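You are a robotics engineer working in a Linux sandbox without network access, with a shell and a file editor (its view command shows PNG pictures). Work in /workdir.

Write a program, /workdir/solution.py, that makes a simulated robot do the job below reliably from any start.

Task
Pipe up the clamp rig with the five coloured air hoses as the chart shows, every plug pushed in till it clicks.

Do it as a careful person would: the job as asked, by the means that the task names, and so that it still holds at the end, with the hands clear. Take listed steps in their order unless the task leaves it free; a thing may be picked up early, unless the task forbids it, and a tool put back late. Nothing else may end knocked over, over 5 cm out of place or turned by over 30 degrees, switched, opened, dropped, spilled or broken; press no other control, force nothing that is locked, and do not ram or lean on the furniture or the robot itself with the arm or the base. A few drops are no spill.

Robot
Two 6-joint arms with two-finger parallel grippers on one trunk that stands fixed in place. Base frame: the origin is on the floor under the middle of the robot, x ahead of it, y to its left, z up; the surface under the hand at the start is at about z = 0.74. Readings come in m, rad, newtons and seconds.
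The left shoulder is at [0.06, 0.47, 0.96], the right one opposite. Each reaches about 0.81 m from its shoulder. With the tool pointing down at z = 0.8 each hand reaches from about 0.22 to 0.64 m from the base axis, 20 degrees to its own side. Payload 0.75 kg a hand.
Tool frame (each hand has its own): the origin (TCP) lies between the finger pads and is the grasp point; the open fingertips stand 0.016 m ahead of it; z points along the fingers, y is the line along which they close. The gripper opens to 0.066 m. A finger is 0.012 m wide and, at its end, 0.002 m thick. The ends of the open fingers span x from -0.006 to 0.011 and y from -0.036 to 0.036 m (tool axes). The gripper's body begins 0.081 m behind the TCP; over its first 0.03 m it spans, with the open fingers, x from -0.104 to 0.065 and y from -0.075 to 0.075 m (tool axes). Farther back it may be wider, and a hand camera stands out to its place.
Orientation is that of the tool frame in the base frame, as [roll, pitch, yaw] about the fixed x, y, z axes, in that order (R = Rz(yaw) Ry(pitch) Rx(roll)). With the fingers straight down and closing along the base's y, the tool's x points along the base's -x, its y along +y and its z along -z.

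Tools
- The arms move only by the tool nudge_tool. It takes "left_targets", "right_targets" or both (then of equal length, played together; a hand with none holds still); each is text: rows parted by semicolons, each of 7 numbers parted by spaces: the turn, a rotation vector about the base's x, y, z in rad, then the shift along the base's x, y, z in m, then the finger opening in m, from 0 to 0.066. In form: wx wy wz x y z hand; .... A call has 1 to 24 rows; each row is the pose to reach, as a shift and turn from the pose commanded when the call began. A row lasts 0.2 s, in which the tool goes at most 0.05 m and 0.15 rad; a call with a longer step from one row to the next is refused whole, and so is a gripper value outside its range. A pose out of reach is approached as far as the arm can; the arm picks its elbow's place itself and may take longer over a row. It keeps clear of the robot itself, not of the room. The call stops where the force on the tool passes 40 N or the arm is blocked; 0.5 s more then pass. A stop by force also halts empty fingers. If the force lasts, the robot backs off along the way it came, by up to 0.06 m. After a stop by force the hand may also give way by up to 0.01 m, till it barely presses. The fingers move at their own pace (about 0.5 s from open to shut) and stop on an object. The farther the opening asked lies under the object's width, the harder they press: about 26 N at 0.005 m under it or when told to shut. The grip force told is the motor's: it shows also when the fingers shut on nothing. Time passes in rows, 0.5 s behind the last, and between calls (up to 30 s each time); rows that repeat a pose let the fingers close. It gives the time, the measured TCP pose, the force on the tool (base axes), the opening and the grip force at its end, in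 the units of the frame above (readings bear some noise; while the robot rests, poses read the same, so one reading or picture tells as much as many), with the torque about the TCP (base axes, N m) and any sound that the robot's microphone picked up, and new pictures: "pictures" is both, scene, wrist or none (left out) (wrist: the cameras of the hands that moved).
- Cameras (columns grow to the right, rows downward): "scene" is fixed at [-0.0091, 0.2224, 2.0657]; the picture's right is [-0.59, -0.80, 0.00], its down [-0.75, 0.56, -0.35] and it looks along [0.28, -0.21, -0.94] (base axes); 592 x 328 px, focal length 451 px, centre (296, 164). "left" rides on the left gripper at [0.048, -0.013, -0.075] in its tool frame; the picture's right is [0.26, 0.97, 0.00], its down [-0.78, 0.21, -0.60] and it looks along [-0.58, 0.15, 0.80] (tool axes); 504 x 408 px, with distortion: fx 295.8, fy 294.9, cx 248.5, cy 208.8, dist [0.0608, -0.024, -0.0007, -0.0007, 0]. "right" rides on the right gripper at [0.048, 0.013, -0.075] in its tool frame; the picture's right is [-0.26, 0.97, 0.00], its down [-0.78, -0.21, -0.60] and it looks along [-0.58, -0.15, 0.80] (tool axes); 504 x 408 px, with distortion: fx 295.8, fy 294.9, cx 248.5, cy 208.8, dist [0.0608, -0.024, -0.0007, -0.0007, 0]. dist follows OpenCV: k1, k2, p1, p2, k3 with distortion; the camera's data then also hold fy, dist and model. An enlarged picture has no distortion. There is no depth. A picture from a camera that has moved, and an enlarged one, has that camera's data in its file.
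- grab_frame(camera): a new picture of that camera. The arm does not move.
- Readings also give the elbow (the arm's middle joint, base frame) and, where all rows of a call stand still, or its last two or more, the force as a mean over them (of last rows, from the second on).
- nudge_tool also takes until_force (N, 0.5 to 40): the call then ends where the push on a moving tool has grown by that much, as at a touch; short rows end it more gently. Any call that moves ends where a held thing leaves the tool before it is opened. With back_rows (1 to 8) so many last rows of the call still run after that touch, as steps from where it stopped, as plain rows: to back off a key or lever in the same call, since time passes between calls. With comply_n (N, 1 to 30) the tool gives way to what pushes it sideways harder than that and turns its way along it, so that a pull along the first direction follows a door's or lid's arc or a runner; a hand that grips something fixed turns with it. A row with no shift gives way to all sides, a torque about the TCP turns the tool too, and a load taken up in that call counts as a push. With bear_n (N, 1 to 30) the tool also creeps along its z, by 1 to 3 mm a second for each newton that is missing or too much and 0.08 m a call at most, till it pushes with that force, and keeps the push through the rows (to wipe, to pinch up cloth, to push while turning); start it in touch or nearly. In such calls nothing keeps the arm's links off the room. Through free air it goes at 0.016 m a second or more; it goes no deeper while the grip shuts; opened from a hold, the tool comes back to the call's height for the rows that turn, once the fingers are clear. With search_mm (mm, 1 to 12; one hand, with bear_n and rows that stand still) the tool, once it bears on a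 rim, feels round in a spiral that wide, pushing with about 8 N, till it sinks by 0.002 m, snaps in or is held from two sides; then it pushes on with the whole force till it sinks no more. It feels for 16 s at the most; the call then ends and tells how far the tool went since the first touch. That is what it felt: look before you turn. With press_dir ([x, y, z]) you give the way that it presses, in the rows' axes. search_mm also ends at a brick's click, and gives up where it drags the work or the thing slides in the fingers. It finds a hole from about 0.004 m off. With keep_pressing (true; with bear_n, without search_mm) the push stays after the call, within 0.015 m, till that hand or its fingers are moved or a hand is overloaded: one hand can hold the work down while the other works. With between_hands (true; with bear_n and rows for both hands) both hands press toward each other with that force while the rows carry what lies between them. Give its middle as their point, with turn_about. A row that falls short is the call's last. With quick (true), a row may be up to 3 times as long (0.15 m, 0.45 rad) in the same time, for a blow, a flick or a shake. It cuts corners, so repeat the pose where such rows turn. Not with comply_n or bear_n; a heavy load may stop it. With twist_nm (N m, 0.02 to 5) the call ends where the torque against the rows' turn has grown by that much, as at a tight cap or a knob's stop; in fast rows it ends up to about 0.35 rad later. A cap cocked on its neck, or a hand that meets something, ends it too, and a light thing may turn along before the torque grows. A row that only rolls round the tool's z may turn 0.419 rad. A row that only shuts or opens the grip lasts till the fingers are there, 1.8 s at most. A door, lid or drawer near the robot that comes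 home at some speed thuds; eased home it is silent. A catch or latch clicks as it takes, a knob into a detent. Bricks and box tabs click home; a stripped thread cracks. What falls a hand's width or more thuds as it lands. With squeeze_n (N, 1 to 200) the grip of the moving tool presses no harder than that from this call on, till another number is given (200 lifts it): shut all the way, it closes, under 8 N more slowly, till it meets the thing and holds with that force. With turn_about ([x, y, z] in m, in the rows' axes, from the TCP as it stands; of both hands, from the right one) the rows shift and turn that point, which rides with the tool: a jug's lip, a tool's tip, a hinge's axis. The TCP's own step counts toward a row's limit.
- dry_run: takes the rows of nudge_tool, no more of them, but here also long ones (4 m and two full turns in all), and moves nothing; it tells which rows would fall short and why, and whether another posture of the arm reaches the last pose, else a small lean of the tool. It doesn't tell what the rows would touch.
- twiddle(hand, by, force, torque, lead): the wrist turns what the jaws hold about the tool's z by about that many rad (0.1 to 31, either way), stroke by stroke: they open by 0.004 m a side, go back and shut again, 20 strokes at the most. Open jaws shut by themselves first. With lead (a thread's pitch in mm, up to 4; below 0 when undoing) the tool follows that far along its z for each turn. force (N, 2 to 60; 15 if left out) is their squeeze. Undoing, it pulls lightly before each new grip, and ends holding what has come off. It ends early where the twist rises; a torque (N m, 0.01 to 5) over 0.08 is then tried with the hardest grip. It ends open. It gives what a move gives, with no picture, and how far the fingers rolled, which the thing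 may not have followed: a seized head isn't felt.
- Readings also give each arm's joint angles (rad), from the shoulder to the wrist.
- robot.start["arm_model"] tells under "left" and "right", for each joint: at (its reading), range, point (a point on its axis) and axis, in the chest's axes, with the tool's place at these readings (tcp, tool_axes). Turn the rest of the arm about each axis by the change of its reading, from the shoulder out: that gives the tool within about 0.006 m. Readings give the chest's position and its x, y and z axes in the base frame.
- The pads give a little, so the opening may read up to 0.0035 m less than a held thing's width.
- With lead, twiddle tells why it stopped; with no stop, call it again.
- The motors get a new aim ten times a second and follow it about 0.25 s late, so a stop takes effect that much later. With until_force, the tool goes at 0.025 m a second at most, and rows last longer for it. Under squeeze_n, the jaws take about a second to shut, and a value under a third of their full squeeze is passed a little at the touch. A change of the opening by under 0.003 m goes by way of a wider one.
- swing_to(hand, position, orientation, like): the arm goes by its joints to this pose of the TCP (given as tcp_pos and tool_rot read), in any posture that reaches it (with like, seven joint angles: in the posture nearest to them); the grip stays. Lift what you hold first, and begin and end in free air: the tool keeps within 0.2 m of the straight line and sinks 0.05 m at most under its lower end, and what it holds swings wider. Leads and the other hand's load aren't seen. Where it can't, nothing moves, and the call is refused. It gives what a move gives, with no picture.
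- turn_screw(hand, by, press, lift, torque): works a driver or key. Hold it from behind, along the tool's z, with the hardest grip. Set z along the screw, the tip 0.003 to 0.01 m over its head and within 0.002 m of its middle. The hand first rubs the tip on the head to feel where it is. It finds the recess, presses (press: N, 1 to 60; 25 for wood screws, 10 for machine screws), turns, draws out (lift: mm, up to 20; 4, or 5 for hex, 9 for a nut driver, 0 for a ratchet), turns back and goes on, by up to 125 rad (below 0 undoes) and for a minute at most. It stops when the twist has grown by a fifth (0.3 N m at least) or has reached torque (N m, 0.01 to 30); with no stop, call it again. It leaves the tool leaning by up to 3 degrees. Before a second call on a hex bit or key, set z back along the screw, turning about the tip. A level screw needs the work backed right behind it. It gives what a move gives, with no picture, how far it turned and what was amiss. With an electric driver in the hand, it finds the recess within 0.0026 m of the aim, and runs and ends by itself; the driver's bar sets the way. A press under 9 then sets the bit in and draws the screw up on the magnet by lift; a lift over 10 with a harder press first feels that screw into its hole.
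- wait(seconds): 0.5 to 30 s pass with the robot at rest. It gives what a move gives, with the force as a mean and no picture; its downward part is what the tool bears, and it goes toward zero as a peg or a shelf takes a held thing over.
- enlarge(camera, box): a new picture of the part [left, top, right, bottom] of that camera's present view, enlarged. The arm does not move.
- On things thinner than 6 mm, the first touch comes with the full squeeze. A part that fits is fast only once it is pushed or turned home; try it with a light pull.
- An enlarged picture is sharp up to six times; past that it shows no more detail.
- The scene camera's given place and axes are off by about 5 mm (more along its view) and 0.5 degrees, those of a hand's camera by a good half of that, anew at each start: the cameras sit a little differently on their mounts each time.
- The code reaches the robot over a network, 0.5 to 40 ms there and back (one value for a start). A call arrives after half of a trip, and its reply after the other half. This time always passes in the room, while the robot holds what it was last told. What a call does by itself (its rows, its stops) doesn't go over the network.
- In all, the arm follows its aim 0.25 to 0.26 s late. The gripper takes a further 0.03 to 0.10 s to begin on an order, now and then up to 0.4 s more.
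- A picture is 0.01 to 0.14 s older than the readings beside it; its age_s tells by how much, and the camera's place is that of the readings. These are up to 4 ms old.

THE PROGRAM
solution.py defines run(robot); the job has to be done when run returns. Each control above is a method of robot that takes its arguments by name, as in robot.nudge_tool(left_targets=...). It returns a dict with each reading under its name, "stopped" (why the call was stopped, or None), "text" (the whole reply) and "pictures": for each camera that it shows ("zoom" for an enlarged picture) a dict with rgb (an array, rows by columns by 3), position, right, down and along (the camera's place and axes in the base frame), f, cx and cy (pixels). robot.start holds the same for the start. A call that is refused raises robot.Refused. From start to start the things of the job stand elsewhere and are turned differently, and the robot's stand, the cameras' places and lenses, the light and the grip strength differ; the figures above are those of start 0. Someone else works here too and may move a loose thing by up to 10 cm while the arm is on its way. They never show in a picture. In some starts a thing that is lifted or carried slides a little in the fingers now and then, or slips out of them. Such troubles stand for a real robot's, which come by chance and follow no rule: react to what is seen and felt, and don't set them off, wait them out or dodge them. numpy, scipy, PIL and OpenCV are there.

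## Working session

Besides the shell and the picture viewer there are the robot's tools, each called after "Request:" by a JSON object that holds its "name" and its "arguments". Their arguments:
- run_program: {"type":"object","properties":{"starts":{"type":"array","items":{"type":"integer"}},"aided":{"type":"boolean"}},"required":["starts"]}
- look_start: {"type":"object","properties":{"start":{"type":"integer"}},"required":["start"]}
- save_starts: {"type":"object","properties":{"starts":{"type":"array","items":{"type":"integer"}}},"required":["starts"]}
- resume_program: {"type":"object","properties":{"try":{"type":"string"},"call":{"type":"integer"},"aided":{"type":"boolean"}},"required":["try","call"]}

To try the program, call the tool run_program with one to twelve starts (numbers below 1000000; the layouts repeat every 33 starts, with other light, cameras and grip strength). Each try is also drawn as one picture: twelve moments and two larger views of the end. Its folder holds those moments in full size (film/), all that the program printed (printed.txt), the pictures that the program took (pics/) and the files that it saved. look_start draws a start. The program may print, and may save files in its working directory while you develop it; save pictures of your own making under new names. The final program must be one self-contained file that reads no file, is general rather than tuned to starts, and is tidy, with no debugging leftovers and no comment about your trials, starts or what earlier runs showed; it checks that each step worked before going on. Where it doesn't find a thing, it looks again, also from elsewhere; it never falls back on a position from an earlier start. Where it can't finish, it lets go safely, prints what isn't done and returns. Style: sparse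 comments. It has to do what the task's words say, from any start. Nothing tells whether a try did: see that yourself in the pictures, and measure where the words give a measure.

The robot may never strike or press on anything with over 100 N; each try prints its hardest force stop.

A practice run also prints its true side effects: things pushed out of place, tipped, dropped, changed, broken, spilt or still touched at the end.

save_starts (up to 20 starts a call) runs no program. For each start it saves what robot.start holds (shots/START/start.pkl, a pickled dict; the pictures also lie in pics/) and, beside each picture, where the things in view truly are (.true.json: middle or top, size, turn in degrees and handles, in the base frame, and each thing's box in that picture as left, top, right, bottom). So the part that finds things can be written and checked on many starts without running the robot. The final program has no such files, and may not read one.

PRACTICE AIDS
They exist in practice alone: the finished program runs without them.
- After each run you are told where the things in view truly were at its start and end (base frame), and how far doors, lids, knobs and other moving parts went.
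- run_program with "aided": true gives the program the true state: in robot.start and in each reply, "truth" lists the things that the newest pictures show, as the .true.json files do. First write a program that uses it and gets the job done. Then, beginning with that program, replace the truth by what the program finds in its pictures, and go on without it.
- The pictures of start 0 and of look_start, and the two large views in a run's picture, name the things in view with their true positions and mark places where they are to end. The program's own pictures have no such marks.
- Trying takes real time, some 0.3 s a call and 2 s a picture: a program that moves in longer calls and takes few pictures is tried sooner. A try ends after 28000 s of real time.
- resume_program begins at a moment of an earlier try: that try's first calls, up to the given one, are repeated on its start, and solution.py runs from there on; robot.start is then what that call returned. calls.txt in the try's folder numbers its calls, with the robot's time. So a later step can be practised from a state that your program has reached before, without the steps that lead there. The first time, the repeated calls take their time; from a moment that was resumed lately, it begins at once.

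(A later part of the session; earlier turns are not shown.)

View /workdir/runs/023_start0/film.png

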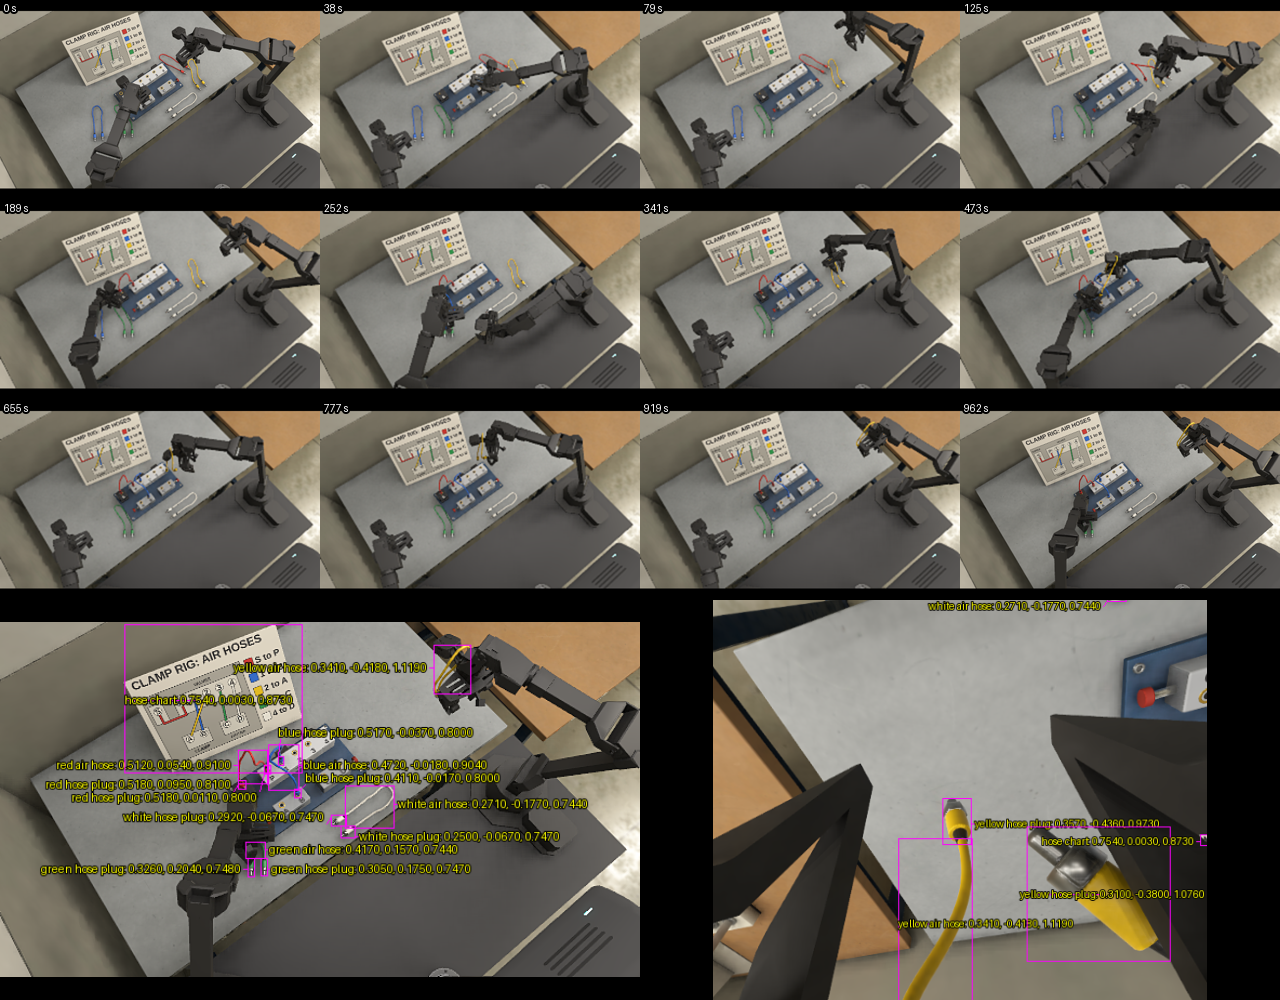

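```bash
cd /workdir; wc -l src/*.py; cat src/a_geom.py src/b_calib.py
```

```text
  115 src/a_geom.py
  268 src/b_calib.py
  241 src/c_motion.py
  275 src/d_plugs.py
  235 src/e_plan.py
  129 src/f_survey.py
  470 src/g_job.py
 1733 total
"""Pipes up the clamp rig: five air hoses, ten push-in plugs."""
import contextlib
import copy
import itertools

import cv2
import numpy as np
from scipy.optimize import least_squares
from scipy.spatial.distance import cdist
from scipy.spatial.transform import Rotation

# ---------------------------------------------------------------- geometry

HANDS = ("left", "right")
UP = np.array([0.0, 0.0, 1.0])
TABLE = 0.74
PORT_Z = TABLE + 0.052

# Sockets in the rig's own frame: origin at port 2, x away from the robot.
PORTS = {name: np.array(mm) / 1000.0 for name, mm in {
    "S": (0, 180, 10), "P": (0, 96, 0), "1": (0, 48, 0), "2": (0, 0, 0), "3": (0, -48, 0), "4": (0, -96, 0),
    "A": (-108, 122, 0), "B": (-108, 68, 0), "C": (-108, -23, 0), "D": (-108, -77, 0)}.items()}
SOCKETS = np.array(list(PORTS.values()))


def unit(v):
    v = np.asarray(v, float)
    return v / (np.linalg.norm(v, axis=-1, keepdims=True) + 1e-12)


def norm(v):
    return float(np.linalg.norm(v))


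def turn(vector):
    return cv2.Rodrigues(np.asarray(vector, float))[0]


def turn_of(R):
    return Rotation.from_matrix(R).as_rotvec()


def rot_z(a):
    c, s = np.cos(a), np.sin(a)
    return np.array([[c, -s, 0], [s, c, 0], [0, 0, 1.0]])


def rot_y(a):
    c, s = np.cos(a), np.sin(a)
    return np.array([[c, 0, s], [0, 1.0, 0], [-s, 0, c]])


def heading(a):
    return np.array([np.cos(a), np.sin(a), 0.0])


def angle_between(a, b):
    return float(np.arccos(np.clip(unit(a) @ unit(b), -1, 1)))


def frame(z, x_hint):
    z = unit(z)
    x = unit(x_hint - z * (z @ x_hint))
    return np.column_stack([x, np.cross(z, x), z])


# ---------------------------------------------------------------- arm model

MIRROR = {"left": -1, "right": 1}
UPPER_ARM, FOREARM, HAND, KNEE = 0.30594, 0.3, 0.1997, 0.1974
Q_LOW = np.array([-3.054, -1.815, 0.035, -3.054, -1.832, -3.054])
Q_HIGH = np.array([3.054, 1.2217, 3.106, 3.054, 2.199, 3.054])


def shoulder(hand):
    return np.array([0.06, -0.47 * MIRROR[hand], 0.96])


def chain(hand, q):
    """Elbow, wrist, tool point and tool axes at these joint angles."""
    s = MIRROR[hand]
    base = rot_z(s * q[0])
    elbow = shoulder(hand) + UPPER_ARM * (base @ rot_y(q[1] + KNEE))[:, 2]
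    fore = base @ rot_y(q[1] + q[2])
    wrist = elbow + FOREARM * fore[:, 2]
    R = fore @ rot_z(s * q[3]) @ rot_y(q[4]) @ rot_z(s * q[5])
    return elbow, wrist, wrist + HAND * R[:, 2], R


def fk(hand, q):
    return chain(hand, q)[2:]


def ik(hand, p, R, margin=0.06, slack=0.008):
    """Joint angles for a tool pose, elbow up and wrist unflipped; None if out of range."""
    s = MIRROR[hand]
    w = p - HAND * R[:, 2] - shoulder(hand)
    r = np.hypot(w[0], w[1])
    d = np.hypot(r, w[2])
    if not 0.1 < d < UPPER_ARM + FOREARM - slack:
        return None
    azimuth = np.arctan2(w[1], w[0])
    t1 = np.arctan2(r, w[2]) - np.arccos(min(1.0, (d * d + UPPER_ARM ** 2 - FOREARM ** 2) / (2 * d * UPPER_ARM)))
    t2 = np.arctan2(r - UPPER_ARM * np.sin(t1), w[2] - UPPER_ARM * np.cos(t1))
    M = (rot_z(azimuth) @ rot_y(t2)).T @ R
    q = np.array([s * azimuth, t1 - KNEE, t2 - t1 + KNEE, s * np.arctan2(M[1, 2], M[0, 2]),
                  np.arccos(np.clip(M[2, 2], -1, 1)), s * np.arctan2(M[2, 1], -M[2, 0])])
    return q if np.all(q > Q_LOW + margin) and np.all(q < Q_HIGH - margin) else None


def jacobian(hand, q):
    p, R = fk(hand, q)
    moved = [fk(hand, q + 1e-5 * e) for e in np.eye(6)]
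    return np.array([np.r_[p1 - p, (R1 @ R.T)[[2, 0, 1], [1, 2, 0]]] for p1, R1 in moved]).T / 1e-5


# ---------------------------------------------------------------- pictures and calibration

class Calibration:
    """The rig's place, and for each arm: joint offsets, camera shift and turn, fingertip shift."""

    SPREAD = np.r_[np.radians([1.0, 1.0, 1.0, 3.0, 2.0, 1.5]), [0.004] * 3, [0.005] * 3, [0.0007] * 3]

    def __init__(self):
        self.rig = None
        self.error = {hand: np.zeros(15) for hand in HANDS}
        self.mount = {}
        self.marks = []

    def to_world(self, points, rig=None):
        x, y, yaw = self.rig if rig is None else rig
        return np.asarray(points) @ rot_z(yaw).T + [x, y, PORT_Z]

    def port(self, name):
        return self.to_world(PORTS[name])

    def fit(self):
        def residuals(x):
            errors = dict(zip(HANDS, x[3:].reshape(2, 15)))
            out = [errors[hand] / self.SPREAD for hand in HANDS]
            for view, points, pixels, sigma, on_hand in self.marks:
                e = errors[view.hand]
                if on_hand:
                    seen = view.project(view.tool_to_world(points, e), e)
                else:
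                    seen = view.project(self.to_world(points, x[:3]), e)
                out.append((seen - pixels).ravel() / sigma)
            return np.concatenate(out)

        x = np.r_[self.rig, self.error["left"], self.error["right"]]
        x = least_squares(residuals, x, loss="soft_l1", f_scale=2.0, x_scale=0.01, max_nfev=12).x
        self.rig = x[:3]
        self.error = dict(zip(HANDS, x[3:].reshape(2, 15)))


class View:
    """One picture of a hand camera, with the means to go between it and the room."""

    def __init__(self, cal, hand, pic, q, opening, gain=1.0):
        self.cal, self.hand, self.q, self.opening = cal, hand, q, opening
        self.rgb = pic["rgb"].astype(np.float32) * gain
        self.size = np.array(self.rgb.shape[1::-1])
        self.f = np.array([pic["f"], pic.get("fy", pic["f"])])
        self.centre = np.array([pic["cx"], pic["cy"]])
        self.dist = np.array(pic.get("dist", np.zeros(5)), float)
        u, _, vt = np.linalg.svd(np.column_stack([pic["right"], pic["down"], pic["along"]]))
        p, R = fk(hand, q)
        self.mount = cal.mount.setdefault(hand, (R.T @ (pic["position"] - p), R.T @ u @ vt))
        R = u @ vt @ self.mount[1].T
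        exact = ik(hand, pic["position"] - R @ self.mount[0], R, -0.1, 0.0)
        if exact is not None and abs(q[4]) > 0.05 and norm(exact - q) < 0.1:
            self.q = exact
        self.key = self.tones = None

    def pose(self, error=None):
        """Camera place and axes, then tool place and axes, as they truly are."""
        e = self.cal.error[self.hand] if error is None else error
        if e.tobytes() != self.key:
            p, R = fk(self.hand, self.q + e[:6])
            self.key = e.tobytes()
            self._pose = p + R @ (self.mount[0] + e[6:9]), R @ turn(e[9:12]) @ self.mount[1], p + R @ e[12:], R
        return self._pose

    @property
    def eye(self):
        return self.pose()[0]

    def tool_to_world(self, points, error=None):
        _, _, p, R = self.pose(error)
        return np.asarray(points) @ R.T + p

    def depth(self, points):
        eye, C = self.pose()[:2]
        return (points - eye) @ C[:, 2]

    def project(self, points, error=None):
        eye, C = self.pose(error)[:2]
        X = (points - eye) @ C
        xy = np.clip(X[..., :2] / np.maximum(X[..., 2:], 1e-4), -1.5, 1.5)
        k1, k2, p1, p2, k3 = self.dist
        x, y = xy[..., 0], xy[..., 1]
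        r2 = x * x + y * y
        g = 1 + r2 * (k1 + r2 * (k2 + r2 * k3))
        xy = np.stack([x * g + 2 * p1 * x * y + p2 * (r2 + 2 * x * x), y * g + p1 * (r2 + 2 * y * y) + 2 * p2 * x * y], -1)
        return np.where(X[..., 2:] > 1e-3, xy * self.f + self.centre - PIXEL_SHIFT, -1e4)

    def rays(self, pixels):
        K = np.array([[self.f[0], 0, self.centre[0]], [0, self.f[1], self.centre[1]], [0, 0, 1]])
        xy = cv2.undistortPoints(np.asarray(pixels, float).reshape(-1, 1, 2) + PIXEL_SHIFT, K, self.dist)[:, 0]
        return unit(np.c_[xy, np.ones(len(xy))] @ self.pose()[1].T)

    def on_level(self, pixels, z):
        d = self.rays(pixels)
        return self.eye + d * ((z - self.eye[2]) / np.minimum(d[:, 2], -1e-3))[:, None]

    def inside(self, pixels, border=2):
        return np.all((pixels >= border) & (pixels <= self.size - 1 - border), axis=-1)

    def sample(self, points, image=None):
        return sample(self.rgb if image is None else image, self.project(points))


PIXEL_SHIFT = 0.5
RING, RING_HEIGHT = (0.0062, 0.009), 0.0002


def sample(image, pixels):
    flat = pixels.reshape(-1, 2).astype(np.float32)
    count = len(flat)
    flat = np.pad(flat, ((0, -count % 1024), (0, 0))).reshape(-1, 1024, 2)
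    out = cv2.remap(image, flat, None, cv2.INTER_LINEAR, borderMode=cv2.BORDER_REPLICATE)
    return out.reshape(-1, *image.shape[2:])[:count].reshape(pixels.shape[:-1] + image.shape[2:])


def yellowness(rgb):
    return ((rgb[..., 0] + rgb[..., 1]) / 2 - rgb[..., 2]) / (rgb.mean(-1) + 30)


def brass_rings(view):
    """Pixel centres of the closed brass rings in a picture."""
    y = yellowness(cv2.GaussianBlur(view.rgb, (0, 0), 0.6))
    y -= np.median(y)
    found = []
    for level in (0.16, 0.11, 0.23):
        mask = (y > level).astype(np.uint8)
        count, labels, stats, _ = cv2.connectedComponentsWithStats(mask)
        for i in range(1, count):
            x0, y0, w, h, area = stats[i]
            if area < 15 or max(w, h) > 70:
                continue
            hull = cv2.convexHull(np.argwhere(labels[y0:y0 + h, x0:x0 + w] == i)[:, ::-1].astype(np.float32))
            if len(hull) < 6:
                continue
            (u, v), (a, b), _ = cv2.fitEllipse(hull)
            disc = np.pi * a * b / 4
            c = np.array([u + x0, v + y0])
            if abs(cv2.contourArea(hull) / (disc + 1e-6) - 0.96) > 0.08 or not 0.4 * disc < area < 1.05 * disc:
                continue
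            if view.inside(c) and not mask[round(c[1]), round(c[0])] and all(norm(c - o) > 4 for o in found):
                found.append(c)
    return np.array(found).reshape(-1, 2)


def match_rig(view):
    """Which ring is which socket, by the pattern alone: (rig pose, socket numbers, pixels) or None."""
    pixels = brass_rings(view)
    if len(pixels) < 6:
        return None
    seen = view.on_level(pixels, PORT_Z)[:, :2] @ [1, 1j]
    model = SOCKETS[:, :2] @ [1, 1j]
    best = []
    for (a, b), (i, j) in itertools.product(itertools.combinations(range(len(seen)), 2), itertools.permutations(range(10), 2)):
        k = (seen[b] - seen[a]) / (model[j] - model[i])
        if abs(model[j] - model[i]) < 0.09 or abs(abs(k) - 1) > 0.15 or abs(np.angle(k)) > 0.8:
            continue
        gaps = np.abs(seen[:, None] - (seen[a] + k * (model - model[i])))
        best.append((np.exp(-(gaps.min(0) / 0.012) ** 2).sum(), k, seen[a] - k * model[i], gaps))
    if not best:
        return None
    _, k, origin, gaps = max(best, key=lambda b: b[0])
    ids = np.flatnonzero(gaps.min(0) < 0.016)
    if len(ids) < 6 or np.sum(ids >= 6) < 2:
        return None
    return np.array([origin.real, origin.imag, np.angle(k)]), ids, pixels[gaps.argmin(0)[ids]]


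def find_socket(view, centre, reach=0.005, overhang=0.0):
    """Pixel of the socket expected near this point, by template in the block's top plane; or None."""
    step = 0.0004
    n, m = 30, int(reach / step) + 1
    ticks = np.arange(-n - m, n + m + 1) * step
    away = unit((centre - view.eye) * [1, 1, 0] + [1e-6, 0, 0])
    grid = centre + ticks[:, None, None] * away + ticks[None, :, None] * np.cross(UP, away)
    if not view.inside(view.project(grid[m:-m:n, m:-m:n]), -3 - overhang * view.f[0] / view.depth(centre)).all():
        return None
    patch = view.sample(grid)
    r = np.hypot(*np.meshgrid(ticks[m:-m], ticks[m:-m]))
    blur = 0.9 * view.depth(centre) / view.f[0] / step
    slant = max(0.2, -unit(centre - view.eye)[2])
    scores = []
    for image, shape in ((yellowness(patch), (r > RING[0] - 0.0003) & (r < RING[1])), (-patch.mean(2), r < 0.0041)):
        template = cv2.GaussianBlur(shape.astype(np.float32), (0, 0), sigmaX=blur, sigmaY=blur / slant)
        crop = slice(None) if len(scores) == 0 else slice(n - 14, -(n - 14))
        scores.append(cv2.matchTemplate(np.ascontiguousarray(image[crop, crop]), template[crop, crop], cv2.TM_CCOEFF_NORMED))
    score = scores[0] + 0.4 * np.maximum(scores[1], 0)
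    i, j = np.unravel_index(score.argmax(), score.shape)
    if scores[0][i, j] < 0.68 or min(i, j) == 0 or max(i, j) == 2 * m:
        return None
    di, dj = peak_offset(score[i - 1:i + 2, j]), peak_offset(score[i, j - 1:j + 2])
    return view.project(centre + step * ((i + di - m) * away + (j + dj - m) * np.cross(UP, away)))


def gauge_socket(view, guess):
    """A near socket's place from the two edges of its brass ring, whose size tells the distance; or None."""
    pixel = find_socket(view, guess, 0.008, 0.008)
    if pixel is None:
        return None
    ray = view.rays([pixel])[0]
    centre = view.eye + ray * ((guess - view.eye) @ ray)
    ways = np.array([heading(a) for a in np.linspace(0, 2 * np.pi, 48, endpoint=False)])
    brass = yellowness(cv2.GaussianBlur(view.rgb, (0, 0), 1.0))
    offsets = np.arange(-14, 15) * 0.0001
    for _ in range(3):
        rims, pixels, normals = [], [], []
        for radius, sign in zip(RING, (1, -1)):
            rim = radius * ways + RING_HEIGHT * (sign * ways @ ray < 0)[:, None] * UP
            profile = view.sample(centre + rim + offsets[:, None, None] * ways, brass)
            slope = sign * (profile[4:] - profile[:-4])
            for j, i in enumerate(slope.argmax(0)):
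                if 0 < i < len(slope) - 1 and slope[i, j] > 0.3 * np.median(slope.max(0)):
                    edge = centre + rim[j] + (offsets[i + 2] + 0.0001 * peak_offset(slope[i - 1:i + 2, j])) * ways[j]
                    at, on = view.project(np.array([edge, edge + 0.0001 * np.cross(UP, ways[j])]))
                    rims.append(rim[j])
                    pixels.append(at)
                    normals.append(unit(on - at)[::-1] * [1, -1] * (0.3 + 0.7 * norm(np.cross(ways[j], unit(ray * [1, 1, 0])))))
        if len(rims) < 40:
            return None
        scale = 0.2 + 0.00004 * view.f[0] / view.depth(centre)
        fit = least_squares(lambda c: ((view.project(c + np.array(rims)) - pixels) * normals).sum(1) / scale, centre,
                            loss="cauchy", x_scale=0.001)
        centre = fit.x
    return centre if np.median(np.abs(fit.fun)) < 1.5 and norm(centre - guess) < 0.012 else None


def peak_offset(three):
    a, b, c = three
    return float(np.clip(0.5 * (a - c) / min(a - 2 * b + c, -1e-9), -0.5, 0.5))


def note_sockets(view, reach=0.005):
    """Adds the sockets that show in this picture to the calibration; returns how many."""
    found = [(s, find_socket(view, view.cal.to_world(s), reach)) for s in SOCKETS]
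    found = [(s, pixel) for s, pixel in found if pixel is not None]
    if found:
        view.cal.marks.append((view, np.array([s for s, _ in found]), np.array([p for _, p in found]), 0.7, False))
    return len(found)


# Outline of a fingertip as its camera sees it: tool x, y beyond the pad, tool z.
FINGERTIP = np.array([[13.6, 11.3, -10], [7.9, 0.25, 16], [-2.1, 0.1, 16], [-11.3, 2.6, -10]]) / 1000


def note_fingertips(views):
    """Adds the fingertips, seen in several pictures with the same opening, to the calibration."""
    view = views[0]
    grey = np.log(np.percentile([v.rgb.mean(2) for v in views], 70, axis=0).astype(np.float32) + 10)
    grey = cv2.GaussianBlur(grey, (0, 0), 1.2)
    slope = np.dstack([cv2.Sobel(grey, -1, 1, 0), cv2.Sobel(grey, -1, 0, 1)])
    for side in (1, -1):
        corners = (FINGERTIP + [0, view.opening / 2, 0]) * [1, side, 1]
        u = view.project(view.tool_to_world(corners))
        steps = np.linspace(0.05, 0.45, 10)[:, None]
        edges = [(u[1] + steps * (u[0] - u[1]), u[1] - u[0]), (u[1] + (0.1 + 1.6 * steps) * (u[2] - u[1]), u[2] - u[1]),
                 (u[2] + steps * (u[3] - u[2]), u[3] - u[2])]
        shift = np.zeros(2)
        for span, step in ((36, 1.5), (1.5, 0.25)):
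            shifts = shift + np.array(list(itertools.product(np.arange(-span, span + 0.01, step), repeat=2)))
            scores = [np.maximum(sample(slope, shifts[:, None] + at) @ (side * unit([-d[1], d[0]])), 0).mean(1) for at, d in edges]
            total = np.prod(scores, axis=0)
            shift = shifts[total.argmax()]
        if total.max() > 0.1:
            view.cal.marks.append((view, corners[1:3], u[1:3] + shift, 0.5, True))
```

```bash
cd /workdir; cat src/c_motion.py
```

```text
# ---------------------------------------------------------------- moving

WIDE = 0.066
HOLD_RANGE = 0.0105, 0.0195
JOINT_STIFFNESS = np.array([43.0, 230, 227, 10, 37, 10])


class Halt(Exception):
    """A step didn't work out."""


class NoWay(Halt):
    """A move wasn't begun, as no free way was found."""


class BadGrip(Halt):
    """The plug sits in this arm's fingers in a way that is of no use."""

    def __init__(self, arm, why):
        super().__init__(f"the plug in the {arm.hand} hand {why}")
        self.arm = arm


class Arm:
    """One arm. Its joints stick within a band round their command; the band is learnt and made up for."""

    def __init__(self, station, hand):
        self.station, self.hand = station, hand
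        self.band = np.array([0.002, 0.017, 0.010, 0.007, 0.004, 0.007])
        self.sag = np.array([0.0, -0.014, 0.0, 0.0, -0.012, 0.0])
        self.opening = min(WIDE, self.width)
        self.command = self.read() + self.sag
        self.held = None

    def reading(self, name):
        return self.station.state[f"{self.hand}_{name}"]

    @property
    def width(self):
        return self.reading("width")

    @property
    def error(self):
        return self.station.cal.error[self.hand]

    def read(self):
        q = np.array(self.reading("joint angles"))[[0, 1, 3, 4, 5, 6]]
        R = Rotation.from_euler("xyz", self.reading("tool_rot")).as_matrix()
        exact = ik(self.hand, np.array(self.reading("tcp_pos")), R, -0.1, 0.0)
        return exact if exact is not None and q[4] > 0.2 and norm(exact - q) < 0.05 else q

    def pose_at(self, q):
        p, R = fk(self.hand, q + self.error[:6])
        return p + R @ self.error[12:], R

    def pose(self):
        return self.pose_at(self.read())

    @property
    def tip(self):
        return self.held.placed(*self.pose()).at(TIP)

    def solve(self, p, R, margin=0.06, slack=0.008):
        """The joint readings at which the fingers truly have this pose."""
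        q = ik(self.hand, p - R @ self.error[12:], R, -0.1, slack)
        if q is None:
            return None
        q = q - self.error[:6]
        return q if np.all(q > Q_LOW + margin) and np.all(q < Q_HIGH - margin) else None

    def reach(self, p, R):
        q = self.solve(p, R, 0.02, 0.003)
        if q is None:
            raise NoWay(f"the {self.hand} arm can't reach that far")
        return q

    def line(self, p, R, step=0.02, start=None):
        """Joint waypoints of a straight move; None if part of it is out of reach."""
        p0, R0 = self.pose() if start is None else start
        spin = turn_of(R @ R0.T)
        n = max(1, int(np.ceil(max(norm(p - p0) / step, norm(spin) / (step * 5)))))
        path = [self.solve(p0 + (p - p0) * k / n, turn(spin * k / n) @ R0, 0.01, 0.002) for k in range(1, n + 1)]
        return None if any(q is None for q in path) else path

    def commands(self, path):
        """Commands that lead the joints along this path in spite of their stickiness, and how each ends up loaded."""
        q = self.read()
        load = np.clip((self.command - q - self.sag) / self.band, -1, 1)
        out = []
        for goal in path:
            load = np.clip(load + (goal - q) / 0.0012, -1, 1) * (np.abs(goal - q) > 1e-6)
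            q = goal
            out.append(goal + self.sag + load * self.band)
        return out

    def learn(self, before, path):
        q = self.read()
        lag = self.command - q
        last = path[-1] - (path[-2] if len(path) > 1 else before)
        moved = (np.abs(last) > 0.002) & ((q - before) * last > 0) & (np.abs(q - before) > 0.0015)
        self.sag = np.where(moved, lag - np.sign(last) * self.band, np.clip(self.sag, lag - self.band, lag + self.band))

    def rebase(self):
        """Sets the robot's aim outright, so that it is known again."""
        self.command = self.read() + self.sag
        p, R = fk(self.hand, self.command)
        with contextlib.suppress(Halt):
            self.station.act("swing_to", hand=self.hand, position=p.tolist(), like=list(self.reading("joint angles")),
                             orientation=Rotation.from_matrix(R).as_euler("xyz").tolist())

    def follow(self, path, opening=None):
        return self.station.follow({self: path}, {self: opening})

    def move(self, p, R=None, opening=None, step=0.02):
        path = self.line(p, self.pose()[1] if R is None else R, step)
        if path is None:
            raise Halt(f"the {self.hand} arm can't reach that far")
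        return self.follow(path, opening)

    def settle(self, p, R, within=0.001, step=0.01, tries=4):
        """Moves to a pose and corrects till the readings are this near to it."""
        for k in range(tries + 1):
            p1, R1 = self.pose()
            miss = norm(p1 - p) + 0.02 * norm(turn_of(R1 @ R.T))
            if miss < within or k == tries:
                return miss
            self.move(p, R, step=step)

    def stay(self, opening, rows=2, **options):
        self.opening = opening
        return self.station.act("nudge_tool", **{f"{self.hand}_targets": ";".join([f"0 0 0 0 0 0 {opening:.4f}"] * rows)}, **options)

    def check_grip(self):
        if not HOLD_RANGE[0] < self.width < HOLD_RANGE[1]:
            raise BadGrip(self, "is not held")

    def sight(self, q=None):
        """What the camera covers at these joint angles, without a new picture."""
        view = copy.copy(self.lens)
        view.q, view.key = self.read() if q is None else q, None
        return view

    def look(self, at=None, zoom=1.0):
        """A picture from this hand; with zoom, an enlargement round the point `at`."""
        station = self.station
        if zoom > 1:
            whole = self.sight()
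            half = whole.size / zoom / 2
            middle = np.clip(whole.project(at), half, whole.size - half)
            box = [int(x) for x in (*(middle - half), *(middle + half))]
            pic = station.act("enlarge", camera=self.hand, box=box)["pictures"]["zoom"]
        else:
            pic = station.act("grab_frame", camera=self.hand)["pictures"][self.hand]
        return View(station.cal, self.hand, pic, self.read(), self.width, station.gain[self.hand])

    def aimed(self, eye, target, up, pitch=0.0):
        """The tool pose that puts the camera at `eye`, with `target` that far (rad) above the picture's middle."""
        offset, C = self.station.cal.mount[self.hand]
        W = frame(target - eye, np.cross(target - eye, up))
        W = turn(-pitch * W[:, 0]) @ W
        R = W @ C.T
        return eye - R @ offset, R


class Station:
    """The robot with what is known of it."""

    def __init__(self, robot):
        self.robot, self.state = robot, robot.start
        self.clicked = False
        self.cal = Calibration()
        self.gain = {hand: np.ones(3, np.float32) for hand in HANDS}
        self.arms = {hand: Arm(self, hand) for hand in HANDS}
        for hand, arm in self.arms.items():
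            pic = robot.start["pictures"].get(hand) or self.act("grab_frame", camera=hand)["pictures"][hand]
            arm.lens = View(self.cal, hand, pic, arm.read(), arm.width)

    def act(self, name, **arguments):
        try:
            reply = getattr(self.robot, name)(**arguments)
        except self.robot.Refused as refusal:
            raise Halt(f"{name} was refused: {refusal}") from None
        if "left_tcp_pos" in reply:
            self.state = reply
        self.clicked = self.clicked or "snap" in (reply.get("heard") or "")
        return reply

    def rebase(self):
        for arm in self.arms.values():
            arm.rebase()

    def follow(self, paths, openings=None):
        """Leads one or both arms along joint paths."""
        before = {arm: arm.read() for arm in paths}
        for arm, opening in (openings or {}).items():
            arm.opening = arm.opening if opening is None else opening
        reply = self.play({arm: arm.commands(path) for arm, path in paths.items()})
        for arm, path in paths.items():
            arm.learn(before[arm], path)
        return reply

    def play(self, paths):
        """Sends joint commands as rows of tool poses."""
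        count = max(len(path) for path in paths.values())
        tracks = {arm: np.array([arm.command, *path]) for arm, path in paths.items()}

        def at(arm, s):
            track = tracks[arm]
            x = s * (len(track) - 1)
            i = min(int(x), len(track) - 2)
            return track[i] + (x - i) * (track[i + 1] - track[i])

        def cut(s0, s1):
            ends = [(fk(arm.hand, at(arm, s0)), fk(arm.hand, at(arm, s1))) for arm in paths]
            rows = max(max(norm(a[0] - b[0]) / 0.047, norm(turn_of(a[1] @ b[1].T)) / 0.14) for a, b in ends)
            rows = max(rows, *(np.abs(at(arm, s1) - at(arm, s0)).max() / 0.25 for arm in paths))
            stops = np.linspace(s0, s1, int(rows) + 2)
            return [s1] if rows < 1 else [s for a, b in zip(stops, stops[1:]) for s in cut(a, b)]

        marks = [s for k in range(count) for s in cut(k / count, (k + 1) / count)]
        for first in range(0, len(marks), 24):
            chunk, targets = marks[first:first + 24], {}
            for arm in paths:
                p0, R0 = fk(arm.hand, arm.command)
                poses = [fk(arm.hand, at(arm, s)) for s in chunk]
                targets[f"{arm.hand}_targets"] = ";".join(
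                    " ".join(f"{x:.5f}" for x in (*turn_of(R @ R0.T), *(p - p0), arm.opening)) for p, R in poses)
            reply = self.act("nudge_tool", **targets)
            if reply["stopped"]:
                self.rebase()
                raise Halt(f"a move was stopped: {reply['stopped']}")
            for arm in paths:
                arm.command = at(arm, chunk[-1])
        return reply


def joint_line(q0, q1, step=0.12):
    n = int(np.abs(q1 - q0).max() / step) + 1
    return [q0 + (q1 - q0) * k / n for k in range(1, n + 1)]
```

```bash
cd /workdir; cat src/d_plugs.py
```

```text
# ---------------------------------------------------------------- finding plugs

PAINT = {"red": (198, 70, 65), "blue": (60, 113, 218), "yellow": (222, 184, 56), "green": (65, 155, 90),
         "white": (238, 232, 225)}

# A plug along its axis, from its middle toward the tip (m), and its radii.
TIP, NUT, TAIL, BOOT = 0.020, -0.0015, -0.020, -0.0278
TIP_R, STEM_R, BODY_R, BOOT_R, HOSE_R = 0.0025, 0.00365, 0.0073, 0.00465, 0.003


class Plug:
    def __init__(self, centre, axis, score=0.0):
        self.centre, self.axis, self.score = np.asarray(centre, float), unit(axis), score

    def at(self, along):
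        return self.centre + along * self.axis

    def placed(self, p, R):
        """From the frame with this pose to the room's."""
        return Plug(p + R @ self.centre, R @ self.axis, self.score)

    def within(self, p, R):
        return Plug((self.centre - p) @ R, self.axis @ R, self.score)


def tone(rgb):
    """Log brightness and two numbers for the hue, scaled so that 1 is a plain difference."""
    rgb = np.asarray(rgb, np.float32)
    top = rgb.max(-1) + 12
    r, g, b = np.moveaxis(rgb, -1, 0)
    return np.stack([np.log(top) / 0.3, (r - (g + b) / 2) / top / 0.16, 0.866 * (g - b) / top / 0.16], -1)


def paint(tones, colour):
    """How well these tones fit a hose colour, 0 to 1."""
    hue = tone(PAINT[colour])[1:]
    if colour == "white":
        return np.exp(-((tones[..., 1:] - hue) ** 2).sum(-1) / 1.2) * np.clip((tones[..., 0] - 13.6) / 1.5, 0, 1)
    along = tones[..., 1:] @ hue / (hue @ hue)
    across = tones[..., 1:] @ [-hue[1], hue[0]] / (hue @ hue) / np.maximum(along, 0.1)
    return np.clip(along * 1.6 - 0.25, 0, 1) * np.exp(-(across / 0.24) ** 2)


def tones_of(view):
    if view.tones is None:
        view.tones = tone(cv2.GaussianBlur(view.rgb, (0, 0), 0.6))
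    return view.tones


def facing(centres, axes, eye):
    """For each plug: its axis, its side, its front toward the eye, and the axis as the eye sees it."""
    sight = unit(eye - centres)
    side = unit(np.cross(axes, sight))
    return np.stack([axes, side, np.cross(side, axes), np.cross(sight, side)], -2)


def patches():
    def row(along, across, radius=0.0):
        return [(t, a, np.sqrt(max(radius ** 2 - a * a, 0)), 0) for t in along for a in across]

    groups = {"body": row((-0.005, -0.011, -0.017), (-0.004, 0, 0.004), BODY_R),
              "beside": row((-0.006, -0.016), (-0.0105, 0.0105)) + row((-0.025,), (-0.008, 0.008)),
              "boot": row((-0.024,), (-0.002, 0.002), 0.0035), "nut": row((0.003,), (-0.005, 0, 0.005), BODY_R),
              "hose": row((-0.033,), (0,))}
    ends = np.cumsum([len(g) for g in groups.values()])
    return np.concatenate(list(groups.values())), {k: slice(e - len(g), e) for (k, g), e in zip(groups.items(), ends)}


def outline():
    """Stretches of a plug's outline: points, outward normals, weights, and what lies inside."""
    k = np.linspace(0, 1, 5)[:, None]
    stretches = []
    for t0, r0, t1, r1, weight, kind in ((-0.004, BODY_R, -0.010, BODY_R, 1.0, "body"), (-0.012, BODY_R, -0.018, BODY_R, 1.0, "body"),
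                                         (-0.022, 0.00425, -0.0265, 0.00355, 0.6, "boot"), (0.011, STEM_R, 0.016, STEM_R, 0.7, "steel")):
        for s in (-1, 1):
            stretches.append(((1 - k) * [t0, s * r0, 0, 0] + k * [t1, s * r1, 0, 0], 0 * k + [0, s, 0, 0], weight, kind))
    for t, r, a0, a1, way, kind in ((NUT, BODY_R, 0.6, 1.4, 1, "paint"), (NUT, BODY_R, 1.74, 2.54, 1, "paint"),
                                    (TAIL, BOOT_R, 0.9, 2.24, -1, "paint"), (BOOT, HOSE_R, 0.9, 2.24, 1, "paint"),
                                    (TIP, TIP_R, 0.9, 2.24, 1, "steel")):
        a = a0 + k * (a1 - a0)
        stretches.append((np.c_[0 * k + t, r * np.cos(a), r * np.sin(a), 0 * k], 0 * k + [0, 0, 0, way], 0.8 if t == TIP else 1.0, kind))
    return [np.array(x) for x in zip(*stretches)]


PATCHES, PATCH = patches()
EDGES, EDGE_NORMALS, EDGE_WEIGHTS, EDGE_KINDS = outline()
TAIL_EDGE, TIP_EDGE = 10, 12


def contrast(inner, outer, colour):
    """How strongly each stretch of the outline stands out in the way it should."""
    step = (inner - outer) / (np.maximum(inner, outer).max(-1, keepdims=True) + 25)
    hue = unit(np.ones(3) if colour == "white" else PAINT[colour] - np.mean(PAINT[colour]))
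    painted, plain = step @ hue * (1.0 if colour == "white" else 1.7), np.linalg.norm(step, axis=-1)
    body = plain if colour == "white" else painted
    return np.select([EDGE_KINDS == "paint", EDGE_KINDS == "body", EDGE_KINDS == "boot"], [painted, body, -1.7 * step.mean(-1)], plain)


def edge_points(view, centres, axes):
    basis = facing(centres, axes, view.eye)[:, None]
    points = centres[:, None, None] + EDGES @ basis
    ahead = ((view.eye - centres) * axes).sum(-1)[:, None, None]
    points[:, TAIL_EDGE] += (ahead > TAIL) * (BODY_R - BOOT_R) * basis[:, :, 2]
    points[:, TIP_EDGE] -= (ahead > TIP) * 2 * EDGES[TIP_EDGE, :, 2:3] * basis[:, :, 2]
    return points, EDGE_NORMALS @ basis


def patch_score(view, colour, centres, axes):
    """How much the areas where these plugs would lie look like a plug, about 0 to 1."""
    pixels = view.project(centres[:, None] + PATCHES @ facing(centres, axes, view.eye))
    tones = sample(tones_of(view), pixels)
    body = tones[:, PATCH["body"]].mean(1)
    alike = np.exp(-0.5 * (((tones - body[:, None]) * [0.8, 1, 1]) ** 2).sum(-1))
    part = {name: alike[:, at].mean(1) for name, at in PATCH.items()}
    boot = tones[:, PATCH["boot"]].mean(1)
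    black = np.clip((15.2 - boot[:, 0]) / 1.5, 0, 1) * np.linalg.norm((body - boot)[:, 1:], axis=1)
    dark = np.clip(np.maximum(body[:, 0] - boot[:, 0], black) / 2.5, 0, 1)
    shape = part["body"] * (0.3 + 0.7 * dark) * (1 - 0.6 * part["beside"]) * (1 - 0.6 * part["nut"]) * (0.7 + 0.3 * part["hose"])
    return paint(body, colour) * shape * view.inside(pixels[:, PATCH["body"]]).all(1)


def edge_score(view, colour, centres, axes, spread):
    points, normals = edge_points(view, centres, axes)
    spread = max(spread, 0.9 * np.median(view.depth(centres)) / view.f[0])
    inner, outer = (view.sample(points + way * spread * normals).mean(2) for way in (-1, 1))
    return np.tanh(np.maximum(contrast(inner, outer, colour), 0) ** 0.7 * 1.5) @ EDGE_WEIGHTS / EDGE_WEIGHTS.sum()


def plug_score(views, colour, centres, axes, spread=None):
    scores = np.array([patch_score(v, colour, centres, axes) for v in views])
    if spread:
        scores = np.sqrt(scores) * np.array([edge_score(v, colour, centres, axes, spread) for v in views])
    return scores.mean(0)


def improve(views, colour, plug, shift=0.003, swing=0.2, rounds=12, count=220):
    """The best-looking pose near this one, by a narrowing random search."""
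    rng = np.random.default_rng(0)
    across = frame(plug.axis, plug.axis[[1, 2, 0]] + [0.3, -0.2, 0.1])[:, :2].T
    middle = plug.at(-0.011)
    mean, cov = np.zeros(5), np.diag(np.array([shift] * 3 + [swing] * 2) ** 2)
    for k in range(rounds):
        x = np.vstack([mean, rng.multivariate_normal(mean, cov, count)])
        axes = unit(plug.axis + x[:, 3:] @ across)
        centres = middle + x[:, :3] + 0.011 * axes
        score = plug_score(views, colour, centres, axes, max(0.0005, 0.0018 * 0.8 ** k))
        best = x[np.argsort(-score)[:count // 8]]
        cov = 0.3 * cov + 0.7 * (best - mean).T @ (best - mean) / len(best)
        mean = best.mean(0)
    i = score.argmax()
    return Plug(centres[i], axes[i], score[i])


def polish(views, colour, plug, prior=None):
    """Least-squares fit of the outline to the nearest edges; `prior` gives further residuals for a plug."""
    for reach in (0.0012, 0.0007):
        sights = []
        for view in views:
            points, normals = (x[0] for x in edge_points(view, plug.centre[None], plug.axis[None]))
            pixel = view.depth(plug.centre) / view.f[0]
            if pixel <= 0:
                continue
            step = max(0.0001, pixel / 2)
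            offsets = np.arange(-int(max(reach / step, 4)) - 2, int(max(reach / step, 4)) + 3) * step
            profile = view.sample(points + offsets[:, None, None, None] * normals).mean(2)
            level = profile.max(-1, keepdims=True)
            slope = contrast(profile[:-4], profile[4:], colour)
            slope *= (np.maximum(level[:-4], level[4:])[..., 0] + 25) / (level.mean(0)[:, 0] + 25)
            weighted = slope * np.exp(-0.5 * (offsets[2:-2, None] / offsets[-3]) ** 2)
            for j, i in enumerate(weighted.argmax(0)):
                if 0 < i < len(slope) - 1 and slope[i, j] > 0.03 and view.inside(view.project(points[j])).all():
                    found = offsets[i + 2] + step * peak_offset(slope[i - 1:i + 2, j])
                    at = view.project(points[j] + found * normals[j])
                    way = unit(view.project(points[j] + (found + pixel) * normals[j]) - at)
                    sigma = (0.3 + 0.00006 / pixel) * (1 + 0.08 / slope[i, j]) / EDGE_WEIGHTS[j]
                    sights.append((view, j, at, way / sigma, pixel))
        start, across = plug, frame(plug.axis, plug.axis[[1, 2, 0]] + [0.3, -0.2, 0.1])[:, :2].T

        def moved(x):
            return Plug(start.centre + x[:3], start.axis + x[3:5] @ across, start.score)

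        def residuals(x):
            p, out = moved(x), [x[:3] / 0.004, x[3:5] / 0.15, x[5:] / 0.0002]
            for view, swell in zip(views, x[5:]):
                points, normals = (e[0] for e in edge_points(view, p.centre[None], p.axis[None]))
                points[:4] += swell * normals[:4]
                pixels = view.project(points)
                out.append([((pixels[j] - at) * way).sum(1).mean() for v, j, at, way, _ in sights if v is view])
            return np.concatenate(out + ([prior(p)] if prior else []))

        plug = moved(least_squares(residuals, np.zeros(5 + len(views)), loss="cauchy", f_scale=1.5,
                                   x_scale=[0.001] * 3 + [0.03] * 2 + [0.0002] * len(views), max_nfev=15).x)
    return plug


def find_held(view, colour, held):
    """The plug between the pads, in the tool's frame. It is sought near their middle plane, round where it was last."""
    p, R = view.pose()[2:]
    start = np.r_[held.at(-0.011) * [1, 0, 1], np.arctan2(held.axis[0], held.axis[2])]

    def poses(x):
        axes = np.c_[np.sin(x[:, 3]), 0 * x[:, 3], np.cos(x[:, 3])] @ R.T
        return p + x[:, :3] @ R.T + 0.011 * axes, axes

    def rate(x, spread):
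        centres, axes = poses(x)
        tones = sample(tones_of(view), view.project(centres[:, None] + PATCHES[PATCH["body"]] @ facing(centres, axes, view.eye)))
        score = edge_score(view, colour, centres, axes, spread) * np.sqrt(paint(tones, colour).mean(1))
        return score - 0.02 * np.linalg.norm((x - start) / [0.01, 0.0012, 0.01, 0.4], axis=1)

    steps = np.array([0.002, 0.0007, 0.002, 0.12])
    x = start + np.mgrid[-7:8, 0:1, -6:7, -6:7].reshape(4, -1).T * steps
    for k in range(6):
        score = rate(x, max(0.0004, 0.0015 * 0.7 ** k))
        best = x[np.argsort(-score)[:60 if k < 2 else 16]]
        x = best[:, None] + np.mgrid[-1:2, -1:2, -1:2, -1:2].reshape(4, -1).T * steps * 0.75 ** k * [0.5, 1, 1, 0.5]
        x = np.unique(x.reshape(-1, 4).round(6), axis=0)
    centres, axes = poses(best[:1])
    plug = Plug(centres[0], axes[0], score.max())
    return polish([view], colour, plug, lambda a: [(a.at(-0.011) - p) @ R[:, 1] / 0.001, a.axis @ R[:, 1] / 0.02]).within(p, R)


def anchors(view, colour, depth, count=10):
    """Pixels that may be the middle of a plug's body or of its boot, each with that place along the plug."""
    tones, scale = tones_of(view), view.f[0] / depth
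    painted = paint(tones, colour).astype(np.float32)

    def blob(image, radius):
        return cv2.GaussianBlur(image, (0, 0), radius * scale) - cv2.GaussianBlur(image, (0, 0), 2.2 * radius * scale)

    near = cv2.GaussianBlur(painted, (0, 0), 0.008 * scale)
    bodies = blob(painted * tones[..., 0] if colour == "white" else painted, 0.0048)
    for response, along in ((bodies, -0.011), (np.minimum(-blob(tones[..., 0], 0.0025), 1.5) * near, -0.024)):
        size = int(0.012 * scale) | 1
        v, u = np.nonzero((response == cv2.dilate(response, np.ones((size, size)))) & (response > 0.03))
        for i in np.argsort(-response[v, u])[:count * (4 if colour == "white" else 1)]:
            yield np.array([u[i], v[i]], float), along


def find_plugs(views, colour, low, high, keep=4):
    """The plugs of this colour that the pictures show in the box from `low` to `high`, the clearest first."""
    low, high = np.asarray(low, float), np.asarray(high, float)
    leads = []
    angles = np.linspace(0, 2 * np.pi, 30, endpoint=False)
    for view in views:
        depth = np.clip(view.depth((low + high) / 2), 0.09, 0.4)
        for pixel, along in anchors(view, colour, depth):
            ray = view.rays([pixel])[0]
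            points = view.eye + np.arange(0.06, 0.6, 0.003)[:, None] * ray
            points = points[np.all((points > low) & (points < high), axis=1)]
            if not len(points):
                continue
            x, y, _ = frame(ray, view.pose()[1][:, 0]).T
            flat = np.cos(angles)[:, None] * x + np.sin(angles)[:, None] * y
            tries = np.array([(p, unit(f + t * ray), f) for p in points[np.linspace(0, len(points) - 1, 3).astype(int)]
                              for f in flat for t in (-0.7, 0.0, 0.7)])
            score = patch_score(view, colour, tries[:, 0] - along * tries[:, 1], tries[:, 1])
            leads.append((score.max(), points, tries[score.argmax(), 2], ray, along))
    rough = []
    for _, points, flat, ray, along in sorted(leads, key=lambda lead: -lead[0])[:8 * keep]:
        axes = np.tile([unit(flat + t * ray) for t in np.tan(np.linspace(-1.0, 1.0, 9))], (len(points), 1))
        centres = np.repeat(points, 9, axis=0) - along * axes
        score = plug_score(views, colour, centres, axes, 0.002)
        rough.append(Plug(centres[score.argmax()], axes[score.argmax()], score.max()))
    plugs = distinct([improve(views, colour, plug) for plug in distinct(rough, 0.007)[:keep]])
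    return [plug for plug in plugs if plug.score > 0.15]


def distinct(plugs, gap=0.012):
    kept = []
    for plug in sorted(plugs, key=lambda p: -p.score):
        if all(norm(plug.at(-0.011) - other.at(-0.011)) > gap for other in kept):
            kept.append(plug)
    return kept
```

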